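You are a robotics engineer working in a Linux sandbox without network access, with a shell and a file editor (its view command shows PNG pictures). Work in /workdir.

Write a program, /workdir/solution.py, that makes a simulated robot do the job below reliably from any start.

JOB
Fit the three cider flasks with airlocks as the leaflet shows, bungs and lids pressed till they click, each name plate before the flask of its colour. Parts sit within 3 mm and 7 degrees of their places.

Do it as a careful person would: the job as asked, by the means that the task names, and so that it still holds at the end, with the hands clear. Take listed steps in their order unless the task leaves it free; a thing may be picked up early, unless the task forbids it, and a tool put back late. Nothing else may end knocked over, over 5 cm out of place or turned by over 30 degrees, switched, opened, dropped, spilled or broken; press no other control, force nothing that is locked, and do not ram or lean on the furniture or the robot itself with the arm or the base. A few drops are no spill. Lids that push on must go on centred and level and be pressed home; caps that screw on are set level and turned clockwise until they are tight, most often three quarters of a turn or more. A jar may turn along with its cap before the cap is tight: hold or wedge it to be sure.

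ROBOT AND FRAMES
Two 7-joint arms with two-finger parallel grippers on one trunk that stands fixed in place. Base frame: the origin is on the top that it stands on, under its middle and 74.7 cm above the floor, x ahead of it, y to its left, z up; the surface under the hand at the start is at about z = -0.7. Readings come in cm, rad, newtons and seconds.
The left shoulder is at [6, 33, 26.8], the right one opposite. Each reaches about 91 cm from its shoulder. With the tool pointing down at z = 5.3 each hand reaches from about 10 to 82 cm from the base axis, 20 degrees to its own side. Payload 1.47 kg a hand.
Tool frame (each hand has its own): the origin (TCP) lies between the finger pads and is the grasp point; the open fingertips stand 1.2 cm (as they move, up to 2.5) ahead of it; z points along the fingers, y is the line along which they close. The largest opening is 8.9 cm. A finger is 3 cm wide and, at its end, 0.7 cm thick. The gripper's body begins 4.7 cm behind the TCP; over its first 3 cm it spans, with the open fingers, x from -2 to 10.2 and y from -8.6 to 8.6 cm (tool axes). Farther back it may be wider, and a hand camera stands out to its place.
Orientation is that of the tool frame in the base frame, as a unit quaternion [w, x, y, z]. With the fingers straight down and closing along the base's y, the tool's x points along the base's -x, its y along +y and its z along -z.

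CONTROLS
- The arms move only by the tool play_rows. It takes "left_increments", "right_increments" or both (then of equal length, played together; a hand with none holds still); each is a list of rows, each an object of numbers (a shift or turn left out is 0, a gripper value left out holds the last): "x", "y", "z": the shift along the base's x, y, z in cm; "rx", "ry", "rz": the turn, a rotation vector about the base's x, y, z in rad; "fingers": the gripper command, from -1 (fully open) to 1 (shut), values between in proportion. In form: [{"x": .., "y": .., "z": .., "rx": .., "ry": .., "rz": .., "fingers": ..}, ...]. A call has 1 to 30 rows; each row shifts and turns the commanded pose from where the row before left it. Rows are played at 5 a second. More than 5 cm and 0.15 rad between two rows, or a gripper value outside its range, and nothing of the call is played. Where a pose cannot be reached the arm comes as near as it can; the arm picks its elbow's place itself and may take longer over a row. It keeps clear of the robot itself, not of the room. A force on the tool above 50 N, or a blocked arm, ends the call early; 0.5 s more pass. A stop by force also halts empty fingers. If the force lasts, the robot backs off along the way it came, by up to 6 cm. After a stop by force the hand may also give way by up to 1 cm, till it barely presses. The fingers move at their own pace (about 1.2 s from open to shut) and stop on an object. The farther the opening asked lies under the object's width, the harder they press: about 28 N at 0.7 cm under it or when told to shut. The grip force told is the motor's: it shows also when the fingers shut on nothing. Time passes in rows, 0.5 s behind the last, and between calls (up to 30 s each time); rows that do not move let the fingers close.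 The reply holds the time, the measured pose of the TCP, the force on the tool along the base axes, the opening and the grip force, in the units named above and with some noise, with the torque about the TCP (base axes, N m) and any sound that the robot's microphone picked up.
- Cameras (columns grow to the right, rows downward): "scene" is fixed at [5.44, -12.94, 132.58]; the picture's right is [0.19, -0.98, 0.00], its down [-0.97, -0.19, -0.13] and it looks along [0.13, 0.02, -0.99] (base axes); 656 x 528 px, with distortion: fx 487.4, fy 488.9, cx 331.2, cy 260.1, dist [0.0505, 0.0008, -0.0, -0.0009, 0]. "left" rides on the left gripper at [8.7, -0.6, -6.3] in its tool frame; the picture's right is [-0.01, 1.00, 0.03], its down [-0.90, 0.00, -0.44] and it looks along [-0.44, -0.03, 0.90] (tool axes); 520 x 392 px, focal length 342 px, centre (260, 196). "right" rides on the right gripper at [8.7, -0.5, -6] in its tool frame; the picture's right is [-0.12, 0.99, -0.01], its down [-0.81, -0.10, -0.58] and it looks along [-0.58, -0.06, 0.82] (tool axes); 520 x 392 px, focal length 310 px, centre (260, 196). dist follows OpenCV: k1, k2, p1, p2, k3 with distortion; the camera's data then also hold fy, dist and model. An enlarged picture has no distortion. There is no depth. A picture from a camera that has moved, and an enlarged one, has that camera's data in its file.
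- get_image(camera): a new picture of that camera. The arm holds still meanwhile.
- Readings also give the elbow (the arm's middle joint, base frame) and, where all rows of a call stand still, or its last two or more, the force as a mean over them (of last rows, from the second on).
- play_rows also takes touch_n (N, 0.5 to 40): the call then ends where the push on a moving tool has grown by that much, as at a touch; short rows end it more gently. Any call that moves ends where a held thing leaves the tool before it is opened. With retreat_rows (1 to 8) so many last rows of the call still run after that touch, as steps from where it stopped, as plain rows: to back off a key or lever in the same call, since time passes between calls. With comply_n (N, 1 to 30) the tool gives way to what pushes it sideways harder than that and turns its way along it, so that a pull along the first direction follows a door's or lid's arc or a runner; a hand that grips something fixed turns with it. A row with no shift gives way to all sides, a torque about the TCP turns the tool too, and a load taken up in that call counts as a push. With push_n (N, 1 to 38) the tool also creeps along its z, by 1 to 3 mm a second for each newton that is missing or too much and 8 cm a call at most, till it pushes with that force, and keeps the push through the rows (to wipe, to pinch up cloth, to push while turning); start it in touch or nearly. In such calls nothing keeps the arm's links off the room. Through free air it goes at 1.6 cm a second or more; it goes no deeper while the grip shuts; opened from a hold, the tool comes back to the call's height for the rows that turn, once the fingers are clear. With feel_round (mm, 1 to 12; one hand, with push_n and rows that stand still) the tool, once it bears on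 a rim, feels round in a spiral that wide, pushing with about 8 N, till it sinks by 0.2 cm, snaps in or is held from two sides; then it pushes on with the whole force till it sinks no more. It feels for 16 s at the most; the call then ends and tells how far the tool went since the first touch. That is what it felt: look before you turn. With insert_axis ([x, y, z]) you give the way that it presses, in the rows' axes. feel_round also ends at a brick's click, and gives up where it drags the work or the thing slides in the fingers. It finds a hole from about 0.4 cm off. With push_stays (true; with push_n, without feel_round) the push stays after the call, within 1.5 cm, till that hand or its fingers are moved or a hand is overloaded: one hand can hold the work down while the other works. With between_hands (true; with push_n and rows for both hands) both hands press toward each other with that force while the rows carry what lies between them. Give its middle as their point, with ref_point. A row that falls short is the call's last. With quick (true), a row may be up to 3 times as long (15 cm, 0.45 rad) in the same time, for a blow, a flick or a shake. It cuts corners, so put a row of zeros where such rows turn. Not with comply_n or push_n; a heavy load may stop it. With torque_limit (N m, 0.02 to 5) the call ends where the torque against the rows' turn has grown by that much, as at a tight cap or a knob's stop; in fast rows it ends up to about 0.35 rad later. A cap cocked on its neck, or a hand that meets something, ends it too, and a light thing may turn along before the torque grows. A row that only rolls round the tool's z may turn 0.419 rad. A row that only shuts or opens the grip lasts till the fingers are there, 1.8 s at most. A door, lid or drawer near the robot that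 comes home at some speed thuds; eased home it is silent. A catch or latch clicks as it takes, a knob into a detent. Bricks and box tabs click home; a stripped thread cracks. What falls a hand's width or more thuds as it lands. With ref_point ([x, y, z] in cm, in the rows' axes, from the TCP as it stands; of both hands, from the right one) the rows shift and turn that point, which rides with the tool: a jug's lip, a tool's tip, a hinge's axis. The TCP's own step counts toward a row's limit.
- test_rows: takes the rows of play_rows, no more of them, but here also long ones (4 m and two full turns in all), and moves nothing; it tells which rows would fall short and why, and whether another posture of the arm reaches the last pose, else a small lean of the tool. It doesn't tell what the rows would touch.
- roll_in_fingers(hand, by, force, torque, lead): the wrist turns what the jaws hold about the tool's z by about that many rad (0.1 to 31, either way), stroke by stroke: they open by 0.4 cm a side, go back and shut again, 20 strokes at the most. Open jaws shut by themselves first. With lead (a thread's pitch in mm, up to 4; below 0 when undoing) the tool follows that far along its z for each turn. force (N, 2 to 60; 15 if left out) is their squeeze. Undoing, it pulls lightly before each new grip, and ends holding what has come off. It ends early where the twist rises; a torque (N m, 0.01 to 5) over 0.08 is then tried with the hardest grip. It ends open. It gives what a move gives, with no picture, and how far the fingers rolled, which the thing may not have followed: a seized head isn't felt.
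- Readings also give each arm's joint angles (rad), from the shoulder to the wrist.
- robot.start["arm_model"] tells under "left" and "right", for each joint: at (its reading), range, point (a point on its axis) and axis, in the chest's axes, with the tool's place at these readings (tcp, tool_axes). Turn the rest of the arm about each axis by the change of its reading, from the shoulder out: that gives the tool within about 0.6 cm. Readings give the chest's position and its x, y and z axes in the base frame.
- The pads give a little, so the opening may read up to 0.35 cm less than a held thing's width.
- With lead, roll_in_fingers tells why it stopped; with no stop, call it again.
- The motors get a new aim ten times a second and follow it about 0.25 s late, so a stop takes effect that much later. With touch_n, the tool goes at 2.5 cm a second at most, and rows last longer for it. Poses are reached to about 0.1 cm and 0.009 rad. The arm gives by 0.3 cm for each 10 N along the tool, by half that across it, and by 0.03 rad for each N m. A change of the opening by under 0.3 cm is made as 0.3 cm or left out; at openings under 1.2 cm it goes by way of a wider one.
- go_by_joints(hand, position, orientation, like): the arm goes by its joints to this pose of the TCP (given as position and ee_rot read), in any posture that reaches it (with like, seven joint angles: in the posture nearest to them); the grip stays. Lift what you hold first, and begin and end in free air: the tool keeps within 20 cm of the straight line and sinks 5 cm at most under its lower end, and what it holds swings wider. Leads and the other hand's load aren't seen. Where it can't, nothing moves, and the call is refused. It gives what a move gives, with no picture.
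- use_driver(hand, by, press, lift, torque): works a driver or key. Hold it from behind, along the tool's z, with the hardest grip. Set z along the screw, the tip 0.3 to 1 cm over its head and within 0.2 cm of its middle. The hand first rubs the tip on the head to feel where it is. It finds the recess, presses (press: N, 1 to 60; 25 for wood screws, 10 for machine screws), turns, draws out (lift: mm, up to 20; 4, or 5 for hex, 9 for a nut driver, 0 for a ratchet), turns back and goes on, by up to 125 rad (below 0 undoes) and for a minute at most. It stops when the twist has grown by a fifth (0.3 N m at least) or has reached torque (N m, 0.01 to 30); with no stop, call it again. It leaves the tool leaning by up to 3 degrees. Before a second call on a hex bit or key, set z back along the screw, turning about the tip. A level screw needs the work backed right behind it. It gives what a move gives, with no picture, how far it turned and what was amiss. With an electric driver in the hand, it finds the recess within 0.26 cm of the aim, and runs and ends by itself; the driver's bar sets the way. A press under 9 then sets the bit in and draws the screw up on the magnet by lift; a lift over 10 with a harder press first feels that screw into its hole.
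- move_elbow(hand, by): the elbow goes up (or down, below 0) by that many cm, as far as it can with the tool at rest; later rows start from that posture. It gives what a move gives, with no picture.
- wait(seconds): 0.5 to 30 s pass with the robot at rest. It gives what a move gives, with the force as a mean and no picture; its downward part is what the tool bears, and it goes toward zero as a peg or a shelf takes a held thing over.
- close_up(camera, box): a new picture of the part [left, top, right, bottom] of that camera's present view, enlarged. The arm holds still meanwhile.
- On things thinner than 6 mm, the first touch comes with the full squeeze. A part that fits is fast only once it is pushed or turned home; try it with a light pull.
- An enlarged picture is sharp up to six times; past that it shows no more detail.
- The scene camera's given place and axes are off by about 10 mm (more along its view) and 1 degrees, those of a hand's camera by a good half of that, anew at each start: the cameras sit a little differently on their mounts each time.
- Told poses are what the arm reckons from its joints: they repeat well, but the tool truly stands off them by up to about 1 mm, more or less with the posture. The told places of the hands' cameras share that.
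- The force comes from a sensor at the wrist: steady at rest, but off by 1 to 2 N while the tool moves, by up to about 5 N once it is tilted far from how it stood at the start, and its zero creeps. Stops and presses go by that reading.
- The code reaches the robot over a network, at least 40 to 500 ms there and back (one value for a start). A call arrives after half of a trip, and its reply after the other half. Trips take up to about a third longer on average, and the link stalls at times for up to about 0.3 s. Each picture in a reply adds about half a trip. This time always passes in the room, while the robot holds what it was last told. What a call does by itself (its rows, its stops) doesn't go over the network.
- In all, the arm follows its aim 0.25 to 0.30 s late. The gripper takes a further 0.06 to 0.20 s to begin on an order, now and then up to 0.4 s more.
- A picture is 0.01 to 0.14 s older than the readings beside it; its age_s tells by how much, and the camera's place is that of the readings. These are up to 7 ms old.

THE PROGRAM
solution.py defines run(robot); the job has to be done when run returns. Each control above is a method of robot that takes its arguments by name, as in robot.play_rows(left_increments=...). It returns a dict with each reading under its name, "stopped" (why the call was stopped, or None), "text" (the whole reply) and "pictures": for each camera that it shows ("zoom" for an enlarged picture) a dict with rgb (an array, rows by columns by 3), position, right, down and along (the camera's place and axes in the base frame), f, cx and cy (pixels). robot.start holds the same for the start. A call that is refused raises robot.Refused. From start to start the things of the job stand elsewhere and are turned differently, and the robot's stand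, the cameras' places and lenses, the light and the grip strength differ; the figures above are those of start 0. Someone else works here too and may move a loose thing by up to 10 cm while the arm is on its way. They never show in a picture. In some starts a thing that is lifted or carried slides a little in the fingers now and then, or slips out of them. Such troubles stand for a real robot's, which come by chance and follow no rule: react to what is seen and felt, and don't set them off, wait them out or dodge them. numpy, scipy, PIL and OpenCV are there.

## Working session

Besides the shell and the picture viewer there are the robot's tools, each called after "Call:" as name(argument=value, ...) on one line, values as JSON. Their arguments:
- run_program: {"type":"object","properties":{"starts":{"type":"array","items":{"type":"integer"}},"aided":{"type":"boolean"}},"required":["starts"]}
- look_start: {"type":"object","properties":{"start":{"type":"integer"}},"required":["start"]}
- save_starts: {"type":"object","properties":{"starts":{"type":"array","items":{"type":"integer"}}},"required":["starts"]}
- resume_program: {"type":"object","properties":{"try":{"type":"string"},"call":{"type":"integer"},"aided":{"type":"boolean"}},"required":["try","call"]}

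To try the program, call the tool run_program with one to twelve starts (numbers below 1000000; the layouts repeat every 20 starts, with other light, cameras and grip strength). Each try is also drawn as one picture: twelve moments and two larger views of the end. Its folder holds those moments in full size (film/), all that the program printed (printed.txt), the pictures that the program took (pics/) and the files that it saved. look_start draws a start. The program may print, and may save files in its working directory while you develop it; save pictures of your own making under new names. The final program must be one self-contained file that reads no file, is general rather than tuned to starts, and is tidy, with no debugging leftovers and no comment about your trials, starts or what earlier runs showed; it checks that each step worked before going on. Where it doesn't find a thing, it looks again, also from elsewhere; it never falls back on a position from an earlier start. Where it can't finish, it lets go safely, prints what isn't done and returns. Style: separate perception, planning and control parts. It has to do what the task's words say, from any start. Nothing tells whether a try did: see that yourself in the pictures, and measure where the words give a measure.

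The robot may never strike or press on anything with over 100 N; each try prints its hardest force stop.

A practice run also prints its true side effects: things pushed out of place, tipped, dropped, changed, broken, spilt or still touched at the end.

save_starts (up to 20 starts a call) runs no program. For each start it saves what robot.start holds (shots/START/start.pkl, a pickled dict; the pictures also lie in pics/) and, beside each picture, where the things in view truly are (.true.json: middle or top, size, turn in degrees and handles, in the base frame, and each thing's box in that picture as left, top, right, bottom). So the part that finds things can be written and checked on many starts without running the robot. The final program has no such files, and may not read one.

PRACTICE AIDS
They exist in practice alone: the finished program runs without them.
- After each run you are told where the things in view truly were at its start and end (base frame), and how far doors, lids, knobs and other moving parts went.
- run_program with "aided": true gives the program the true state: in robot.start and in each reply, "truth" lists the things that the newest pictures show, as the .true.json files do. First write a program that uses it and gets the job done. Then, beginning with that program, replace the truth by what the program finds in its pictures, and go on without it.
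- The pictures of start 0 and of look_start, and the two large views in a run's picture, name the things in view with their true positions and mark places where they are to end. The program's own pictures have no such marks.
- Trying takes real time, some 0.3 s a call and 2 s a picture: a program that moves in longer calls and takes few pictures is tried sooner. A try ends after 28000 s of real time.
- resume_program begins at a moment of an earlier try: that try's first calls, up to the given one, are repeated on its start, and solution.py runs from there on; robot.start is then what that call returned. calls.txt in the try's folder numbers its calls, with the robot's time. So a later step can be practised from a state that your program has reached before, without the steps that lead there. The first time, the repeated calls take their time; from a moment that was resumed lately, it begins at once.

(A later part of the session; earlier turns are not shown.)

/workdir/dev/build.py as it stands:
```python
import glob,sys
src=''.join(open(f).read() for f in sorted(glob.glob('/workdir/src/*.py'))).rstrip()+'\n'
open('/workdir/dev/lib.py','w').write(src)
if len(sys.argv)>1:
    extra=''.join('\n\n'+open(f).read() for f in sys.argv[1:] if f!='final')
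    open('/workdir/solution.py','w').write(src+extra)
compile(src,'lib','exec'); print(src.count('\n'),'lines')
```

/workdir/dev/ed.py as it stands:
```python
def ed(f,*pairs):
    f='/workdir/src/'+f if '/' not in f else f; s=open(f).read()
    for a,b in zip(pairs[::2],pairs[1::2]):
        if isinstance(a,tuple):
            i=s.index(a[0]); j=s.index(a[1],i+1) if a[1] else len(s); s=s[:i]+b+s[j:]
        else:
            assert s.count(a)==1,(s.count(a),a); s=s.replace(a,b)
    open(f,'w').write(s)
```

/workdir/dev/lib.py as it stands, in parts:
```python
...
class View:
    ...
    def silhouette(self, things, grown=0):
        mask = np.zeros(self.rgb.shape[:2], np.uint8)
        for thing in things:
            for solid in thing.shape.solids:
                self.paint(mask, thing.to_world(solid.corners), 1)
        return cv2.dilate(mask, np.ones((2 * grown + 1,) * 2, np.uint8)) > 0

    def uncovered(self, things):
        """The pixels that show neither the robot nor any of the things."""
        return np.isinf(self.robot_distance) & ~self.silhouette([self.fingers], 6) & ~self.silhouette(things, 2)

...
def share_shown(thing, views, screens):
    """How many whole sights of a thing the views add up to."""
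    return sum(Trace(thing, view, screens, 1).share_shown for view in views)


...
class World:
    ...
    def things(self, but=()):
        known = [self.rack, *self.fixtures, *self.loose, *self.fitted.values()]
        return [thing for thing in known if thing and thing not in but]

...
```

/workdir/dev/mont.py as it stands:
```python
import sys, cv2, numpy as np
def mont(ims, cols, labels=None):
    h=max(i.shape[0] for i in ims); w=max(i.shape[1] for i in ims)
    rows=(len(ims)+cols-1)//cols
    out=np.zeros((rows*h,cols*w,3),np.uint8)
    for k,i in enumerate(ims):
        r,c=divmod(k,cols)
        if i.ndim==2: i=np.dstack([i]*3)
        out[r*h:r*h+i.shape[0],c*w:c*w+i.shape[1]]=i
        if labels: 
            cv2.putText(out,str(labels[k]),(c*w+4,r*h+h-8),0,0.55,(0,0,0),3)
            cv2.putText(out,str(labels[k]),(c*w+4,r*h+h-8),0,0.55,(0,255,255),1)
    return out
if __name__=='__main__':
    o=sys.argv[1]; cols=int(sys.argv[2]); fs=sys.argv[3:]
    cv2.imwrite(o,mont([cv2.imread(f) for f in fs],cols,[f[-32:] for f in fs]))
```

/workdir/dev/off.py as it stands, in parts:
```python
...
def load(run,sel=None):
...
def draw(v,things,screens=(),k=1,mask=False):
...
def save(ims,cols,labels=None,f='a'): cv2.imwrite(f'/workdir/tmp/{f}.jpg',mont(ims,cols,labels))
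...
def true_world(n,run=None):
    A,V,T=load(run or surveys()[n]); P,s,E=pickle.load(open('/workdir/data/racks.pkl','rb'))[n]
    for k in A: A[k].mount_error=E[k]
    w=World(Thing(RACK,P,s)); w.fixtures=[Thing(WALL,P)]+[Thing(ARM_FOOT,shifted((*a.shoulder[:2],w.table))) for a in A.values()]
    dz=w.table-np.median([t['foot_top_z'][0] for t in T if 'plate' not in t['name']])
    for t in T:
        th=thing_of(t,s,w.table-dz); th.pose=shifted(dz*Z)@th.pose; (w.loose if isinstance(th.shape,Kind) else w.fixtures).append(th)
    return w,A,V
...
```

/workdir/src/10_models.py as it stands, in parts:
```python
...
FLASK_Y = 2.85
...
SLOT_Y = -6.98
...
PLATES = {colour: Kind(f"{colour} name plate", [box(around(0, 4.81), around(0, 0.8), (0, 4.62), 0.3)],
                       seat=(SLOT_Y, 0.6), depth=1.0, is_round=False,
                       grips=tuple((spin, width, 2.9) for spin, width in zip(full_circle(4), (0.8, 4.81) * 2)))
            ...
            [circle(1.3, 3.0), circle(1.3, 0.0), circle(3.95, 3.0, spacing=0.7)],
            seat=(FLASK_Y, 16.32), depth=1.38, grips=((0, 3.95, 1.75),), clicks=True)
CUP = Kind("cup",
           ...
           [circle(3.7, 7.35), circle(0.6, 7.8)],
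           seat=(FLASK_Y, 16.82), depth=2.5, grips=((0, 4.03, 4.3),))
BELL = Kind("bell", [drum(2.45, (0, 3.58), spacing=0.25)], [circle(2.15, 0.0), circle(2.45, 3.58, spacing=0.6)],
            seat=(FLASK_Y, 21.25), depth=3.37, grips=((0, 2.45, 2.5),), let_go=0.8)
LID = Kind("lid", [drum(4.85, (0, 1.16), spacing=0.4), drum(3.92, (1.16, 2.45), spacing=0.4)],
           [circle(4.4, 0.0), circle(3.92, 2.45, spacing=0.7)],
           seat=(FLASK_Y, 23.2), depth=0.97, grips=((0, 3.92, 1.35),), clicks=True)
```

Call:
run_program(starts=[98], aided=true)

```text
start 98: the program ran to its end; ended at 644 s after 330 calls; force stops 0; side effects: none; picture: runs/015_start98/film.png
truly, at the start (base frame, cm): airlock cup middle [47.9, -5.1, 3.4], turned 129.0 degrees; red name plate middle [41.3, -63.6, 2.5], turned 138.0 degrees; airlock cup middle [37.8, 8.0, 3.4], turned -32.0 degrees; airlock bell middle [35.3, 21.1, 1.4], turned 87.0 degrees; yellow name plate middle [30.1, -53.5, 2.5], turned 138.0 degrees; airlock cup middle [49.1, 19.3, 3.4], turned -162.0 degrees; green name plate middle [35.7, -58.5, 2.5], turned 139.0 degrees; rubber bung middle [51.5, -29.7, 1.1], turned -31.0 degrees; airlock lid middle [43.2, 16.1, 0.8], turned 80.0 degrees; rubber bung middle [58.1, -41.7, 1.1], turned -13.0 degrees; airlock lid middle [57.1, -53.3, 0.8], turned -111.0 degrees; rubber bung middle [49.7, -73.7, 1.1], turned 63.0 degrees; airlock lid middle [54.5, -7.9, 0.8], turned 29.0 degrees; airlock rest middle [28.9, 11.5, 1.0], turned -82.0 degrees; leaflet middle [66.1, 19.9, 12.6], turned -84.0 degrees
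truly, at the end (base frame, cm): airlock cup middle [39.7, -34.6, 19.5], turned 101.0 degrees; red name plate middle [27.0, -11.9, 2.4], turned -82.0 degrees; airlock cup middle [38.1, -22.6, 19.5], turned -49.0 degrees; yellow name plate middle [28.6, -23.8, 2.4], turned -82.0 degrees; airlock cup middle [36.4, -10.6, 19.6], turned 158.0 degrees; green name plate middle [30.3, -35.8, 2.4], turned -82.0 degrees; rubber bung middle [36.4, -10.6, 16.9], turned 8.0 degrees; airlock lid middle [36.4, -10.6, 23.6], turned 52.0 degrees; rubber bung middle [38.1, -22.6, 16.8], turned 10.0 degrees; airlock lid middle [39.7, -34.6, 23.3], turned -97.0 degrees; rubber bung middle [39.7, -34.6, 16.8], turned 96.0 degrees; airlock lid middle [38.1, -22.6, 23.3], turned 8.0 degrees; slotted block middle [35.6, -58.5, 0.4], turned -42.0 degrees
.2 ] F [-1.9  1.2 13. ] w 4.08 g 26.8 | None | []
   step: t 553.9 d [ 0.08 -0.17  0.19] F [-1.8  2.2 15.5] w 4.08 g 26.9 | None | []
   step: t 555.0 d [ 0.09 -0.2   0.18] F [-1.7  2.5 17. ] w 4.08 g 26.8 | None | []
   step: t 556.1 d [ 0.17 -0.25  0.16] F [-1.   1.3 19.1] w 4.08 g 27.1 | None | []
   ease: t 557.7 d [ 0.12 -0.23  0.19] F [-0.9  0.8 13.1] w 4.08 g 26.9 | None | []
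   open: t 559.8 d [ 0.11 -0.22  0.2 ] F [ 0.3  0.  -0.7] w 5.41 g 0.1 | None | []
lid 1 left tilt 0 call 288
   down: t 571.5 d [0.02 0.   0.04] F [-0.3  0.1 -0.5] w 5.41 g 0.1 | None | []
   grip: t 573.2 d [ 0.02 -0.01  0.07] F [-0.4 -0.2 -0.3] w 4.16 g 26.9 | None | []
   lift: t 575.1 d [ 0.03 -0.03  3.99] F [ 0.2  0.  -0.6] w 4.16 g 27.3 | None | []
   touch: t 587.2 d [ 0.22 -0.02  0.86] F [ 0.1 -0.2 -0.8] w 4.13 g 25.8 | stopped in row 8 (left hand): the force on the tool changed by as much as was asked; the commanded pose now lies on the row's line, as far along as the tool got | ['stopped in row 8 (left hand)']
   feel: t 590.2 d [ 0.07 -0.15  0.17] F [-0.2  0.   1.1] w 4.08 g 24.9 | stopped in row 10 (left hand): it sank and bears again, or is held from two sides; the commanded pose is now the measured one | ['the left tool went since the first touch', 'heard', 'stopped in row 10 (left hand)']
   ease: t 591.8 d [ 0.07 -0.16  0.18] F [-0.2  0.1  0.1] w 4.08 g 24.7 | None | []
   open: t 593.9 d [ 0.08 -0.16  0.17] F [ 0.  -0.2 -0.6] w 5.41 g 0.2 | None | []
lid 2 right tilt 0 call 307
   down: t 614.9 d [-0.03  0.01 -0.06] F [-0.1 -0.1  0.3] w 5.44 g 0.0 | None | []
   grip: t 616.9 d [-0.05  0.01 -0.06] F [-0.3 -0.2  0.4] w 4.35 g 28.0 | None | []
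   lift: t 618.8 d [ 0.06 -0.02  4.03] F [-0.4  0.1  0.2] w 4.35 g 27.5 | None | []
   touch: t 629.7 d [0.04 0.05 0.63] F [-0.2  0.2  0.4] w 4.35 g 28.2 | stopped in row 9 (right hand): the force on the tool changed by as much as was asked; the commanded pose now lies on the row's line, as far along as the tool got | ['stopped in row 9 (right hand)']
   push: t 632.2 d [ 0.11 -0.01  0.33] F [-3.4 -1.6  9.6] w 4.16 g 26.2 | None | []
   push: t 634.7 d [ 0.2  -0.06  0.33] F [-5.8 -2.3 19.4] w 4.16 g 25.9 | None | []
   push: t 637.2 d [ 0.2  -0.11  0.23] F [-13.1  -2.5  35.9] w 4.16 g 26.7 | None | ['heard']
   ease: t 638.7 d [ 0.15 -0.07  0.22] F [-4.3 -3.  16.7] w 4.16 g 26.2 | None | []
   open: t 641.1 d [ 0.13 -0.07  0.23] F [-0.2  0.1  0.2] w 5.36 g 0.1 | None | []
  # calls 330 pics 45 sim 644 robot wall 880 own 6
```

```bash
cd /workdir && grep -v -E '^   (down|lift)' runs/015_start98/printed.txt | sed -E 's/stopped in row [0-9]+ \((left|right) hand\)//g; s/the force on the tool changed by.*tool got/TOUCH/; s/; the commanded pose is now the measured one//; s/\| None \| \[\]//; s/ t [0-9.]+//; s/  +/ /g' | head -150; python - <<'E'
import pickle
L=pickle.load(open('/workdir/runs/015_start98/log.pkl','rb'))
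for i,(n,k,r) in enumerate(L['calls']):
    if isinstance(r,dict) and ('heard' in r or 'feel_round' in k): print(i,{a:b for a,b in r.items() if 'heard' in a or 'went' in a})
E
```

```text
red name plate 0 right tilt 0 call 2
 # joints off 5 right [-0.71 -0.03 -0. 1.67 -0. 1.5 -1.55] [-0.31 -0.03 -0.39 1.67 -0.01 1.5 -1.54] None
 grip: d [-0.04 -0.02 0.01] F [-0.2 0.2 0.3] w 4.64 g 16.8 
 touch: d [ 0.08 -0.02 0.77] F [ 0.9 -0.6 -0.4] w 4.64 g 16.7 | : TOUCH | ['']
 step: d [ 0.09 -0.06 0.65] F [ 0. -0.8 0.4] w 4.64 g 16.3 
 step: d [ 0.11 -0.05 0.45] F [ 0.2 0. -0.1] w 4.64 g 16.4 
 step: d [ 0.1 -0.07 0.25] F [ 0.2 0.1 -0.1] w 4.64 g 16.4 
 step: d [ 0.12 -0.03 0.02] F [-0.1 0. 0.1] w 4.64 g 17.0 
 step: d [ 0.12 -0.05 -0.12] F [-0.2 -0.2 1.5] w 4.64 g 17.0 
 step: d [ 0.13 -0.01 -0.14] F [-1.7 -0.8 7.7] w 4.64 g 17.0 
 step: d [ 0.14 -0.01 -0.15] F [-1.8 -2.1 10.6] w 4.64 g 16.7 
 ease: d [ 0.12 -0.03 -0.14] F [0.7 0.1 2.8] w 4.64 g 16.9 
 open: d [ 0.07 -0.07 -0.31] F [0. 0. 0.3] w 6.24 g 0.2 
yellow name plate 1 right tilt 0 call 29
 grip: d [-0.02 0. -0.05] F [0. 0.1 0. ] w 4.64 g 16.8 
 touch: d [ 0.23 -0. 0.77] F [-0.4 -0.9 0.6] w 4.64 g 16.7 | : TOUCH | ['']
 feel: d [ 0.3 -0.05 -0.3 ] F [ 0.2 -0.2 0.9] w 4.64 g 16.9 | : it sank and bears again, or is held from two sides | ['the right tool went since the first touch', '']
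 ease: d [ 0.32 -0.04 -0.3 ] F [0. 0. 0.1] w 4.64 g 17.1 
 open: d [ 0.32 -0.05 -0.3 ] F [-0.1 -0.2 0.2] w 6.24 g 0.0 
green name plate 2 right tilt 0 call 48
 grip: d [ 0.04 -0.03 0.07] F [ 0. -0.1 0.2] w 4.64 g 17.2 
 touch: d [ 0.12 -0.07 0.94] F [ 0. -0.8 0. ] w 4.64 g 16.8 | : TOUCH | ['']
 step: d [ 0.13 -0.06 0.95] F [-1.7 -3.3 5.3] w 4.64 g 16.7 
 step: d [ 0.18 -0.1 0.89] F [-1.3 -2.9 7.9] w 4.64 g 16.6 
 step: d [ 0.25 -0.14 0.83] F [-2.2 -5.1 11.7] w 4.64 g 17.0 
 ease: d [ 0.1 -0.11 0.65] F [ 0.7 -4.4 -2. ] w 4.64 g 16.9 
 open: d [ 0.09 -0.11 0.68] F [-0.3 -0.3 0.1] w 6.24 g 0.0 
bung 0 right tilt 0 call 69
 grip: d [-0.02 0.01 0.04] F [1.3 0.7 2.3] w 3.47 g 28.1 
 touch: d [-0.01 -0.02 0.77] F [ 0.5 -2.5 -0.4] w 3.87 g 28.3 | : TOUCH | ['']
 step: d [ 0.01 -0.03 0.75] F [-0.2 -1.4 1.9] w 3.87 g 28.0 
 step: d [ 0.07 -0.05 0.69] F [ 0.3 -3.9 5.1] w 3.87 g 27.8 
 step: d [ 0.09 -0.09 0.61] F [-1.4 -5.2 7.4] w 3.87 g 27.5 
 step: d [ 0.04 -0.1 0.04] F [ 0.7 -3.1 0.6] w 3.87 g 28.4 
 step: d [ 0.06 -0.1 -0. ] F [ 0.3 -3.7 4.2] w 3.87 g 28.0 
 step: d [ 0.07 -0.1 -0. ] F [-0.8 -4.7 6.7] w 3.87 g 27.7 
 step: d [ 0.08 -0.1 -0.01] F [-2.9 -6. 10.9] w 3.87 g 27.9 
 step: d [ 0.09 -0.1 -0.01] F [-4.4 -7.4 14.7] w 3.87 g 28.2 
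 ease: d [ 0.12 -0.08 0.02] F [-1.1 -5. 7.1] w 3.87 g 28.1 
 open: d [ 0.11 -0.09 0.03] F [-0.1 -0.1 -0.1] w 5.41 g 0.1 
bung 1 right tilt 0 call 95
 grip: d [0.04 0.01 0.08] F [-0.1 -0.1 1.2] w 3.47 g 28.4 
 touch: d [0.23 0.01 0.81] F [-0.5 -0.3 -0.1] w 3.87 g 28.5 | : TOUCH | ['']
 feel: d [ 0.11 -0.07 -0.11] F [0.1 0.4 0.4] w 3.87 g 28.2 | : it sank and bears again, or is held from two sides | ['the right tool went since the first touch', 'heard', '']
 ease: d [ 0.11 -0.07 -0.11] F [-0.1 0.2 0.1] w 3.87 g 28.0 
 open: d [ 0.11 -0.07 -0.12] F [-0.2 -0.2 0.2] w 5.41 g 0.0 
bung 2 right tilt 0 call 114
 grip: d [0. 0.05 0.07] F [ 0.2 -0.4 1.5] w 3.55 g 27.7 
 touch: d [ 0.01 -0.01 0.87] F [ 0.2 -0.2 -0.2] w 4.00 g 27.8 | : TOUCH | ['']
 push: d [ 0.1 -0.14 -0.02] F [-1.9 -4.2 9.3] w 4.00 g 27.8 
 push: d [ 0.12 -0.14 -0.04] F [-7.8 -4.1 19.5] w 4.00 g 28.5 
 push: d [ 0.2 -0.06 -0.61] F [-15.8 -2.6 36.1] w 4.00 g 28.2 | None | ['heard']
 ease: d [ 0.2 -0.07 -0.59] F [-3. -3.2 13.7] w 4.00 g 27.7 
 open: d [ 0.2 -0.08 -0.57] F [ 0. -0.1 0.2] w 5.41 g 0.0 
cup 0 left tilt 0 call 135
 grip: d [0.03 0.01 0.04] F [-0.3 -0.3 0.1] w 3.92 g 20.8 
 touch: d [ 0.01 -0.01 1.27] F [ 0.3 -1.4 -0.3] w 3.92 g 20.2 | : TOUCH | ['']
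 step: d [ 0. -0.01 1.16] F [ 0. -0.8 -0.3] w 3.92 g 20.3 
 step: d [ 0.03 -0. 0.96] F [ 0. -0.6 -0.2] w 3.92 g 19.7 
 step: d [ 0.01 -0.02 0.69] F [-0.3 -0.9 -0.6] w 3.92 g 20.7 
 step: d [-0.01 -0.01 0.58] F [ 0.3 -2.2 0.7] w 3.92 g 19.8 
 step: d [ 0.04 -0. 0.3 ] F [ 0. -1.8 0.8] w 3.92 g 20.3 
 step: d [ 0.04 -0.01 0.16] F [-0.4 -0.6 0.2] w 3.92 g 20.4 
 step: d [ 0. -0.01 -0.05] F [-0.1 -2. 0.1] w 3.92 g 20.3 
 step: d [ 0.03 -0.03 -0.08] F [-0.5 -0.1 2.6] w 3.92 g 20.3 
 ease: d [ 0.03 -0.02 -0.08] F [-0.2 -0.4 2.3] w 3.92 g 19.9 
 open: d [ 0. 0.04 -0.19] F [-0.1 -0.1 -0.3] w 5.52 g 0.1 
cup 1 left tilt 0 call 163
 grip: d [ 0. 0.04 -0.01] F [-0.1 -0.3 0.2] w 3.87 g 22.5 
 touch: d [ 0.11 -0.12 1.11] F [-1.1 -1.2 -1.6] w 3.87 g 22.2 | : TOUCH | ['']
 feel: d [-0.03 -0.17 -0.34] F [-1.3 0.3 7.8] w 3.92 g 17.7 | None | ['the left tool went since the first touch']
 ease: d [ 0.01 -0.16 -0.34] F [0.3 0. 5.6] w 3.92 g 18.1 
 open: d [ 0.02 -0.15 -0.34] F [-0.1 -0.1 -0.3] w 5.44 g 0.0 
cup 2 right tilt 0 call 182
 # joints off 184 left [-1.4 -0.1 0. 1. 0. 1.9 0. ] [-1.17 -0.11 -0.18 1. -0.04 1.9 0.02] None
 # joints off 185 right [-0.35 0. -0.05 1.23 -0.01 1.76 -0.04] [-0.74 0.01 0.35 1.23 -0.01 1.76 -0.04] None
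 grip: d [ 0.03 -0.05 0.05] F [0. 0.2 0.4] w 3.92 g 20.5 
 touch: d [ 0.05 -0.07 1.96] F [ 0.2 0. -0.2] w 3.92 g 19.9 | : TOUCH | ['']
 push: d [ 0.01 -0.08 0.22] F [ 0.8 -3.2 2.6] w 3.87 g 20.3 
 push: d [ 0.15 -0.09 -0.58] F [-3.8 -3.6 17.7] w 3.92 g 21.0 
 push: d [ 0.35 -0.08 -1.97] F [-10.5 -2.6 36.7] w 3.92 g 21.8 
 ease: d [ 0.35 -0.09 -1.95] F [ 1.7 -3.2 14.6] w 3.92 g 20.0 
 open: d [ 0.35 -0.08 -1.93] F [ 0.3 0. -0.1] w 5.52 g 0.0 
bell 0 right tilt 15 call 206
 grip: d [-0.1 -0.05 -0.04] F [ 0.1 -0.2 0.2] w 2.40 g 22.1 
 touch: d [-0.03 0.18 -0.01] F [ 0. -0.2 -0.3] w 2.40 g 21.9 
 ease: d [-0.03 0.17 0. ] F [ 0.1 -0.4 -0.3] w 2.40 g 22.3 
 open: d [-0.03 0.18 0. ] F [ 0.2 0. -0.3] w 4.00 g 0.0 
bell 1 right tilt 0 call 224
 grip: d [ 0.01 -0.02 -0.03] F [-0.1 -0.1 0.4] w 2.40 g 21.8 
 touch: d [ 0.25 -0.01 0.01] F [-0.1 0. 0.1] w 2.40 g 22.0 
 ease: d [ 0.25 -0.01 0.03] F [-0.2 -0.1 0.2] w 2.40 g 22.2 
 open: d [ 0.26 -0.01 0.03] F [-0.2 -0.3 0.3] w 3.92 g 0.0 
bell 2 right tilt 0 call 242
 grip: d [-0.02 -0.05 -0. ] F [-0.3 -0.2 0.2] w 2.40 g 21.6 
 touch: d [ 0.02 0.04 -0.04] F [-0.2 -0.2 -0.1] w 2.40 g 21.5 
 ease: d [ 0.02 0.04 -0.02] F [ 0.1 -0.2 0.1] w 2.40 g 21.8 
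 open: d [ 0.02 0.04 -0.02] F [0. 0. 0.2] w 3.92 g 0.1 
lid 0 left tilt 0 call 260
 grip: d [-0.07 -0.08 -0.01] F [ 0. 0.1 -0.4] w 4.08 g 27.4 
 touch: d [ 0.02 -0.03 0.22] F [0.1 0. 0. ] w 4.08 g 27.0 | : TOUCH | ['']
 step: d [ 0.04 -0.06 0.22] F [-0.1 0.4 2.5] w 4.08 g 27.1 
 step: d [ 0.04 -0.06 0.21] F [0. 0.4 4.8] w 4.08 g 26.9 
 step: d [ 0.06 -0.11 0.21] F [-0.3 0.7 7.2] w 4.08 g 26.9 
 step: d [ 0.07 -0.16 0.21] F [-1. 1.7 10.5] w 4.08 g 27.3 
 step: d [ 0.08 -0.15 0.2 ] F [-1.9 1.2 13. ] w 4.08 g 26.8 
 step: d [ 0.08 -0.17 0.19] F [-1.8 2.2 15.5] w 4.08 g 26.9 
 step: d [ 0.09 -0.2 0.18] F [-1.7 2.5 17. ] w 4.08 g 26.8 
 step: d [ 0.17 -0.25 0.16] F [-1. 1.3 19.1] w 4.08 g 27.1 
 ease: d [ 0.12 -0.23 0.19] F [-0.9 0.8 13.1] w 4.08 g 26.9 
 open: d [ 0.11 -0.22 0.2 ] F [ 0.3 0. -0.7] w 5.41 g 0.1 
lid 1 left tilt 0 call 288
 grip: d [ 0.02 -0.01 0.07] F [-0.4 -0.2 -0.3] w 4.16 g 26.9 
 touch: d [ 0.22 -0.02 0.86] F [ 0.1 -0.2 -0.8] w 4.13 g 25.8 | : TOUCH | ['']
 feel: d [ 0.07 -0.15 0.17] F [-0.2 0. 1.1] w 4.08 g 24.9 | : it sank and bears again, or is held from two sides | ['the left tool went since the first touch', 'heard', '']
 ease: d [ 0.07 -0.16 0.18] F [-0.2 0.1 0.1] w 4.08 g 24.7 
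 open: d [ 0.08 -0.16 0.17] F [ 0. -0.2 -0.6] w 5.41 g 0.2 
lid 2 right tilt 0 call 307
 grip: d [-0.05 0.01 -0.06] F [-0.3 -0.2 0.4] w 4.35 g 28.0 
 touch: d [0.04 0.05 0.63] F [-0.2 0.2 0.4] w 4.35 g 28.2 | : TOUCH | ['']
 push: d [ 0.11 -0.01 0.33] F [-3.4 -1.6 9.6] w 4.16 g 26.2 
 push: d [ 0.2 -0.06 0.33] F [-5.8 -2.3 19.4] w 4.16 g 25.9 
 push: d [ 0.2 -0.11 0.23] F [-13.1 -2.5 35.9] w 4.16 g 26.7 | None | ['heard']
 ease: d [ 0.15 -0.07 0.22] F [-4.3 -3. 16.7] w 4.16 g 26.2 
 open: d [ 0.13 -0.07 0.23] F [-0.2 0.1 0.2] w 5.36 g 0.1 
 # calls 330 pics 45 sim 644 robot wall 880 own 6
41 {'the right tool went since the first touch': [0.0, -0.05, -1.06]}
107 {'the right tool went since the first touch': [-0.14, -0.05, -0.88], 'heard': 'snap'}
128 {'heard': 'snap'}
175 {'the left tool went since the first touch': [-0.09, -0.03, -0.16]}
300 {'the left tool went since the first touch': [-0.13, -0.11, -0.65], 'heard': 'snap'}
323 {'heard': 'snap'}
```

View /workdir/runs/015_start98/film.png

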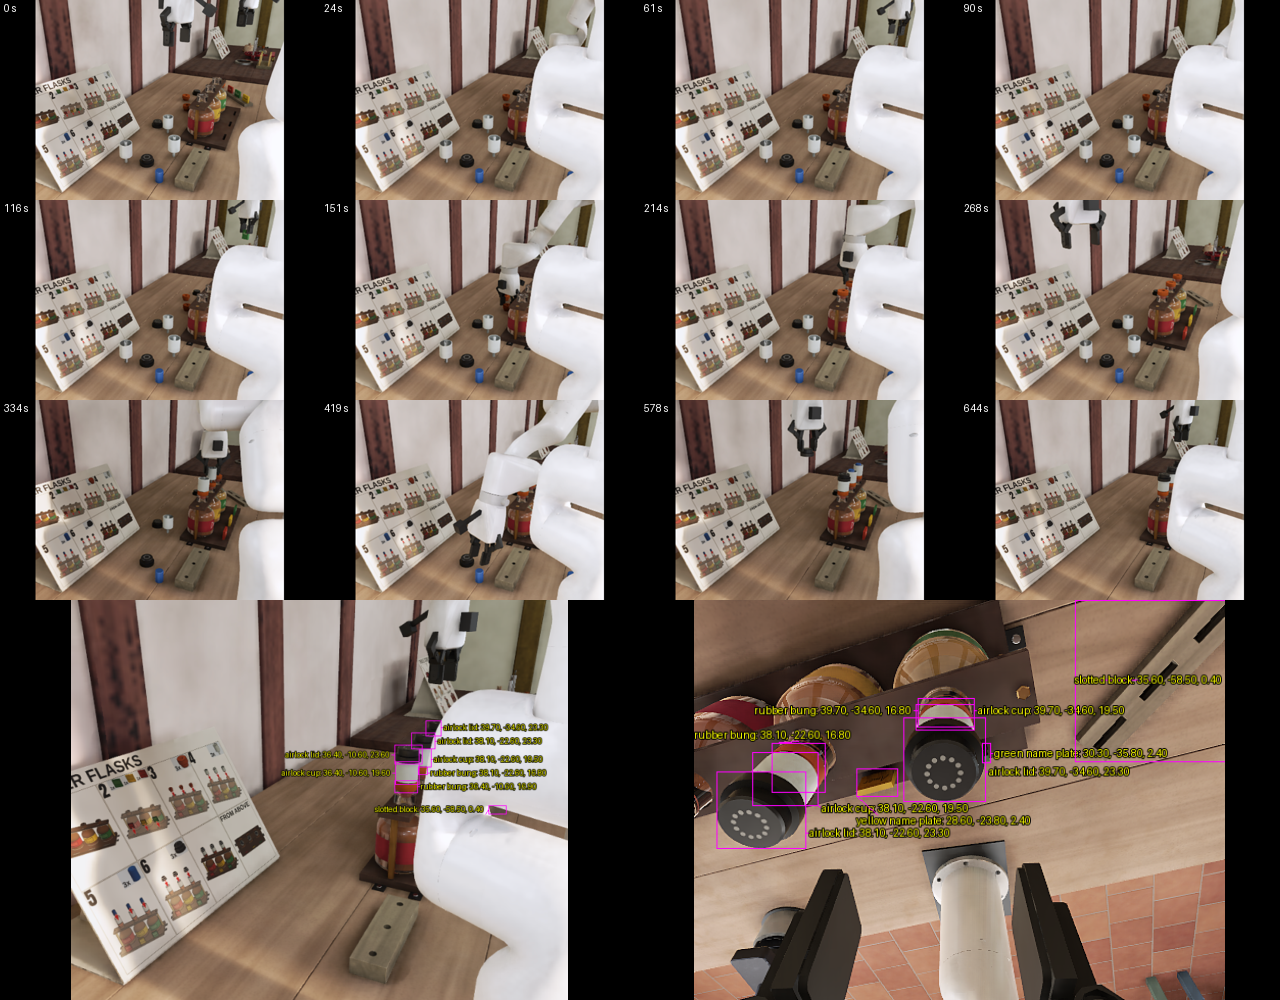

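```bash
cd /workdir
cat > tmp/t.py <<'E'
import sys; sys.path.insert(0,'/workdir/dev')
from off import *
A,V,T=load('runs/015_start98')
sel=[3,4,5,12,13,14,21,22,23,30,31,32,39,40,41]
save([V[i].rgb[...,::-1].astype(np.uint8) for i in sel],3,[str(i) for i in sel])
for i in (29,32,35):
    print([ (t['name'],t['centre'],t['foot_top_z'],t['tilt']) for t in V[i].truth if t['centre'][2]>15 and 'bung' not in t['name']])
print(pickle.load(open('data/racks.pkl','rb'))[18][:2])
E
python tmp/t.py
```

```text
[('airlock cup', [39.7, -34.5, 19.5], [15.7, 23.3], 0), ('airlock cup', [38.1, -22.5, 19.5], [15.7, 23.3], 0), ('airlock bell', [36.4, -10.2, 22.0], [20.2, 23.7], 0), ('airlock cup', [36.4, -10.5, 19.6], [15.9, 23.4], 0)]
[('airlock cup', [39.7, -34.5, 19.5], [15.7, 23.3], 0), ('airlock cup', [38.1, -22.5, 19.5], [15.7, 23.3], 0), ('airlock bell', [36.4, -10.2, 22.0], [20.2, 23.7], 0), ('airlock cup', [36.4, -10.5, 19.6], [15.9, 23.4], 0), ('airlock bell', [38.3, -22.4, 21.8], [20.1, 23.6], 0)]
[('airlock cup', [39.7, -34.5, 19.5], [15.7, 23.3], 0), ('airlock bell', [39.7, -34.4, 21.8], [20.1, 23.6], 0), ('airlock cup', [38.1, -22.5, 19.5], [15.7, 23.3], 0), ('airlock bell', [36.4, -10.2, 22.0], [20.2, 23.7], 0), ('airlock cup', [36.4, -10.5, 19.6], [15.9, 23.4], 0), ('airlock bell', [38.3, -22.4, 21.8], [20.1, 23.6], 0)]
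(array([[  0.14,   0.99,   0.  ,  35.28],
       [ -0.99,   0.14,   0.  , -22.81],
       [  0.  ,   0.  ,   1.  ,  -0.13],
       [  0.  ,   0.  ,   0.  ,   1.  ]]), np.float64(0.9652513030761365))
```

View /workdir/tmp/a.jpg

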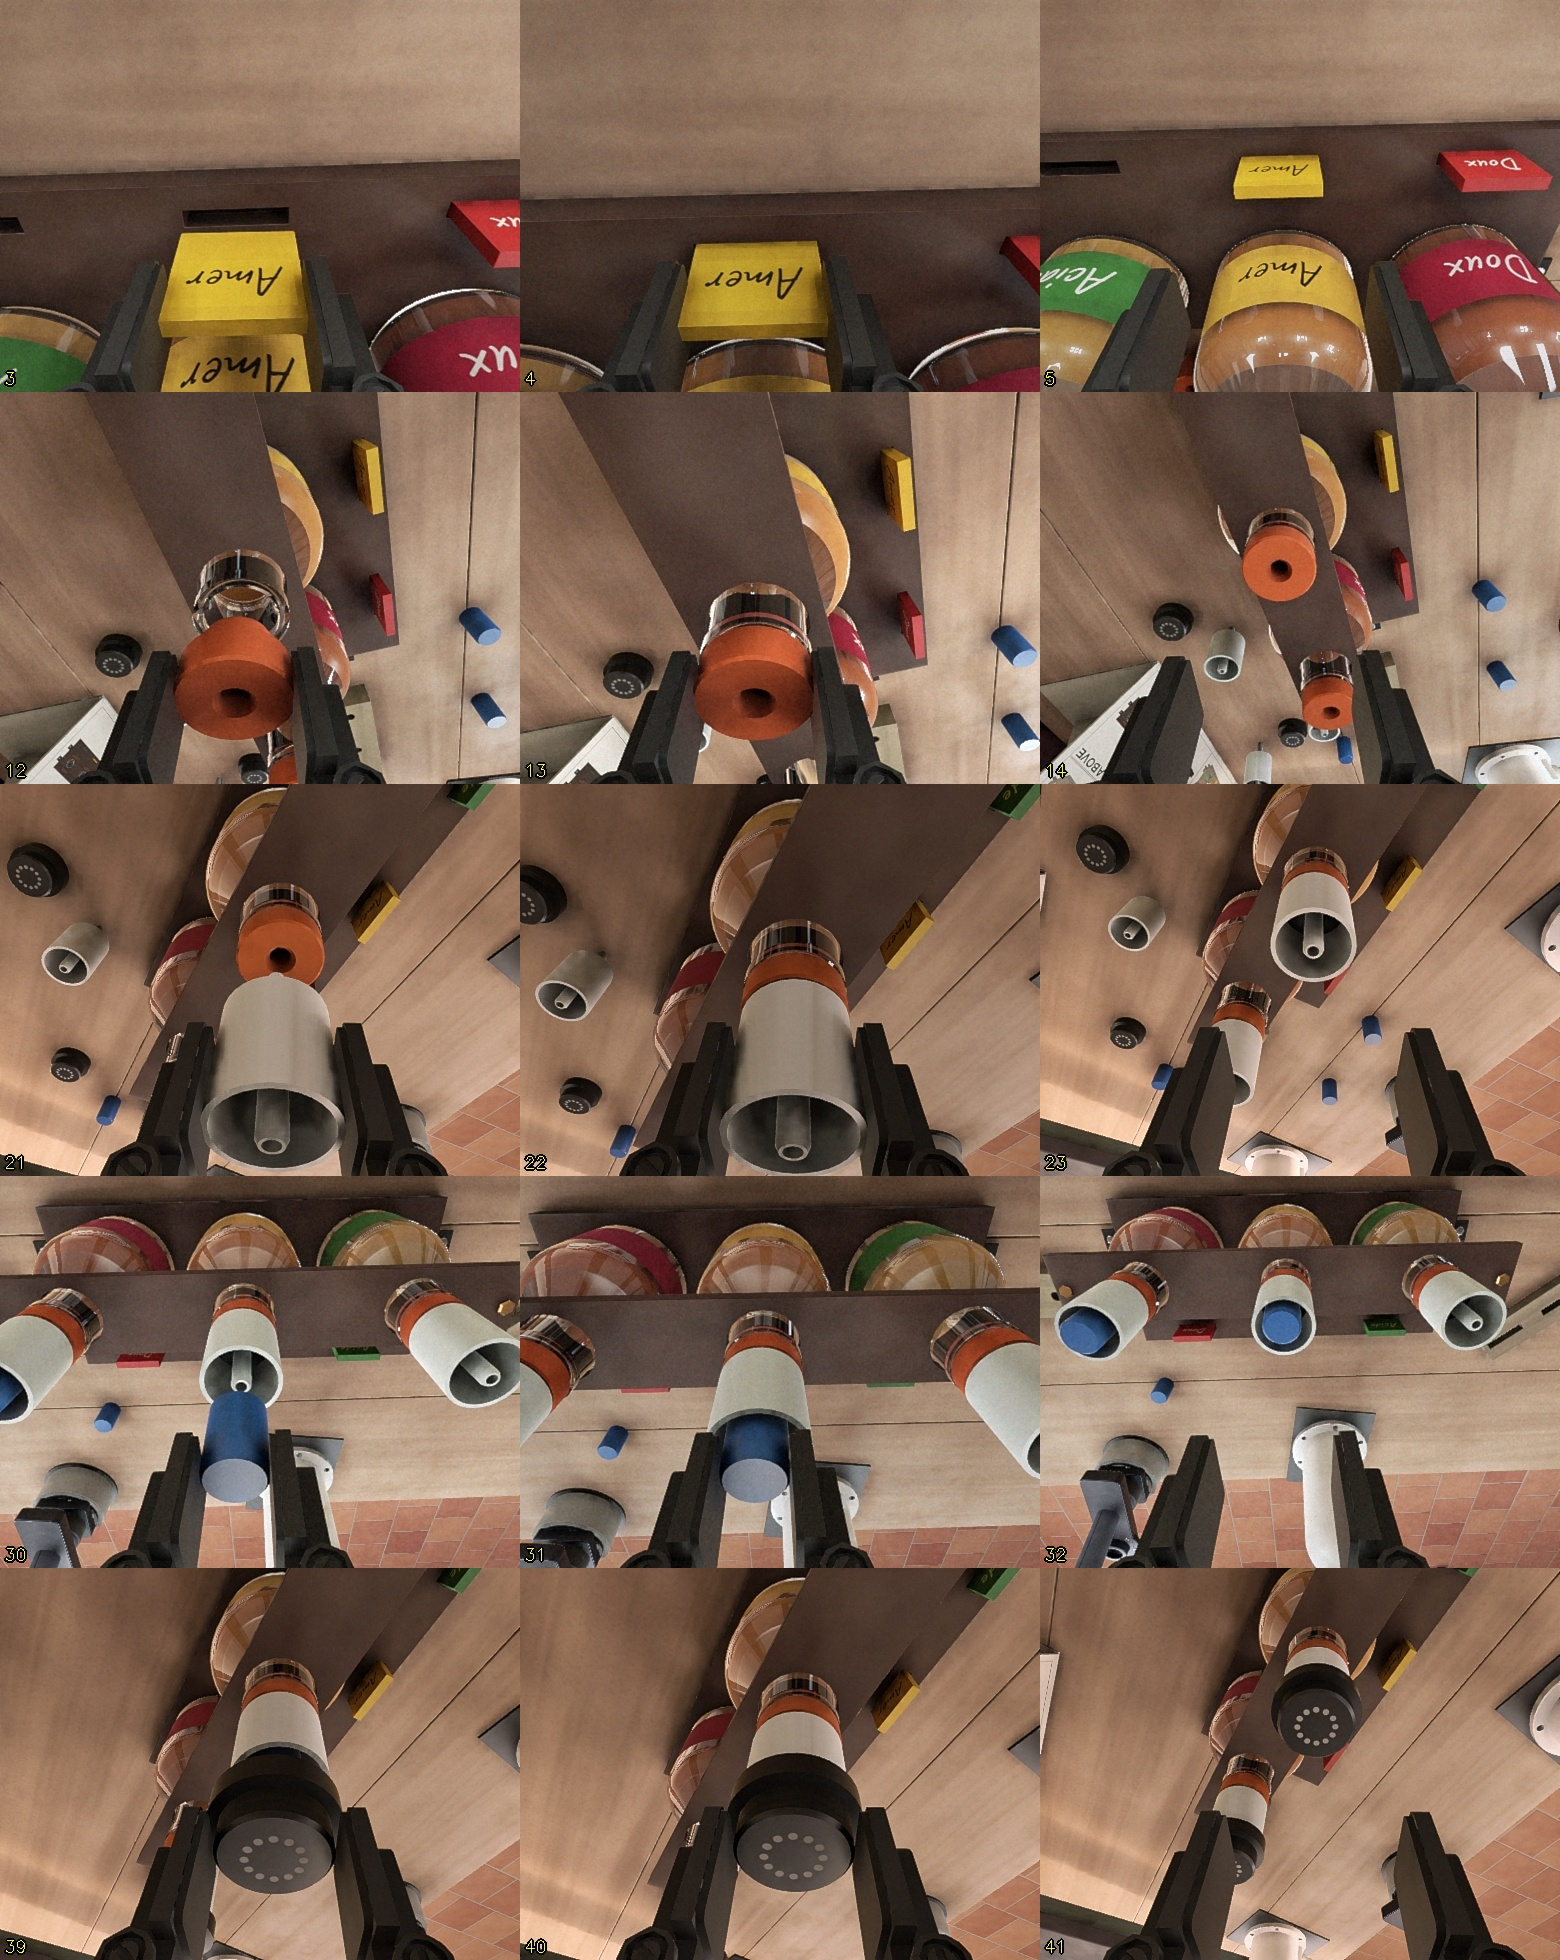

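```bash
cd /workdir
python - <<'E'
import sys; sys.path.insert(0,'dev')
from ed import ed
ed('10_models.py','seat=(SLOT_Y, 0.6), depth=1.0','seat=(SLOT_Y, 0.5), depth=1.1','seat=(FLASK_Y, 16.32), depth=1.38','seat=(FLASK_Y, 16.2), depth=1.5','seat=(FLASK_Y, 16.82), depth=2.5','seat=(FLASK_Y, 16.6), depth=2.6','seat=(FLASK_Y, 21.25), depth=3.37','seat=(FLASK_Y, 21.1), depth=3.3','seat=(FLASK_Y, 23.2), depth=0.97, grips=((0, 3.92, 1.35),)','seat=(FLASK_Y, 23.16), depth=0.8, grips=((0, 4.3, 1.35),)')
E
python dev/build.py
cat > tmp/t.py <<'E'
import sys; sys.path.insert(0,'/workdir/dev')
from off import *
import collections
D=collections.defaultdict(list); ims=[]; labs=[]
for n in range(20):
    w,A,V=true_world(n)
    for v in V:
        t=v.tints; m=v.uncovered(w.things())&v.silhouette([w.bench])
        if m.sum()<3000: continue
        for p in w.loose:
            if share_shown(p,[v],w.things())<.95: continue
            s=v.silhouette([p]); ring=v.silhouette([p],14)&m
            if ring.sum()<100: continue
            D[p.shape.name].append(np.r_[np.median(t[s],0),np.median(t[ring],0)])
    ims.append(cv2.resize(draw(V[0],w.loose),None,fx=.6,fy=.6,interpolation=cv2.INTER_AREA)); labs.append(str(n))
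for k,d in D.items():
    d=np.array(d); print(k,len(d)); print('  abs',np.percentile(d[:,:3],[2,15,50,85,98],axis=0).T.round(2).tolist()); print('  rel',np.percentile(d[:,:3]-d[:,3:],[2,15,50,85,98],axis=0).T.round(2).tolist())
print('table',np.percentile(np.vstack(list(D.values()))[:,3:],[2,15,50,85,98],axis=0).T.round(2).tolist())
save(ims,5,labs)
E
python tmp/t.py | sed -E 's/(\.[0-9]{2})[0-9]+/\1/g'
```

```text
1248 lines
cup 212
  abs [[-0.04, -0.03, 0.0, 0.05, 0.12], [-0.09, 0.02, 0.06, 0.13, 0.16], [4.16, 4.47, 4.71, 4.94, 5.18]]
  rel [[-0.31, -0.24, -0.17, -0.1, -0.07], [-0.47, -0.34, -0.17, -0.11, -0.08], [-0.66, -0.36, -0.05, 0.26, 0.57]]
bell 211
  abs [[-0.52, -0.43, -0.32, -0.2, -0.11], [-0.6, -0.5, -0.41, -0.29, -0.2], [3.95, 4.21, 4.49, 4.7, 4.87]]
  rel [[-0.77, -0.65, -0.5, -0.37, -0.25], [-1.01, -0.82, -0.67, -0.54, -0.45], [-0.68, -0.43, -0.27, -0.12, 0.08]]
bung 210
  abs [[0.61, 0.65, 0.73, 0.83, 0.88], [0.28, 0.37, 0.48, 0.67, 0.83], [3.7, 4.03, 4.34, 4.63, 4.81]]
  rel [[0.33, 0.4, 0.51, 0.59, 0.65], [-0.09, 0.09, 0.22, 0.35, 0.49], [-0.49, -0.38, -0.21, -0.04, 0.07]]
lid 202
  abs [[0.02, 0.04, 0.08, 0.15, 0.23], [-0.05, 0.03, 0.08, 0.13, 0.19], [3.27, 3.47, 3.71, 3.91, 4.12]]
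  rel [[-0.3, -0.19, -0.13, -0.03, -0.01], [-0.39, -0.34, -0.22, -0.13, -0.1], [-1.18, -1.03, -0.87, -0.7, -0.43]]
yellow name plate 31
  abs [[0.13, 0.15, 0.18, 0.26, 0.33], [0.66, 0.74, 0.83, 0.97, 1.07], [4.13, 4.21, 4.61, 4.93, 5.01]]
  rel [[-0.07, -0.03, 0.02, 0.14, 0.17], [0.39, 0.48, 0.55, 0.68, 0.8], [-0.59, -0.43, 0.08, 0.27, 0.36]]
green name plate 41
  abs [[-0.41, -0.38, -0.31, -0.24, -0.23], [0.27, 0.38, 0.47, 0.53, 0.66], [3.89, 4.03, 4.27, 4.58, 4.7]]
  rel [[-0.56, -0.52, -0.47, -0.42, -0.34], [0.07, 0.09, 0.19, 0.29, 0.35], [-0.69, -0.44, -0.25, -0.06, 0.03]]
red name plate 31
  abs [[0.68, 0.72, 0.8, 0.99, 1.09], [0.08, 0.1, 0.17, 0.21, 0.26], [3.93, 4.04, 4.22, 4.44, 4.52]]
  rel [[0.5, 0.55, 0.6, 0.8, 0.92], [-0.3, -0.19, -0.14, -0.02, 0.0], [-0.63, -0.52, -0.27, -0.15, 0.03]]
table [[0.07, 0.12, 0.19, 0.26, 0.46], [0.14, 0.17, 0.28, 0.39, 0.57], [4.06, 4.34, 4.65, 4.93, 5.16]]
```

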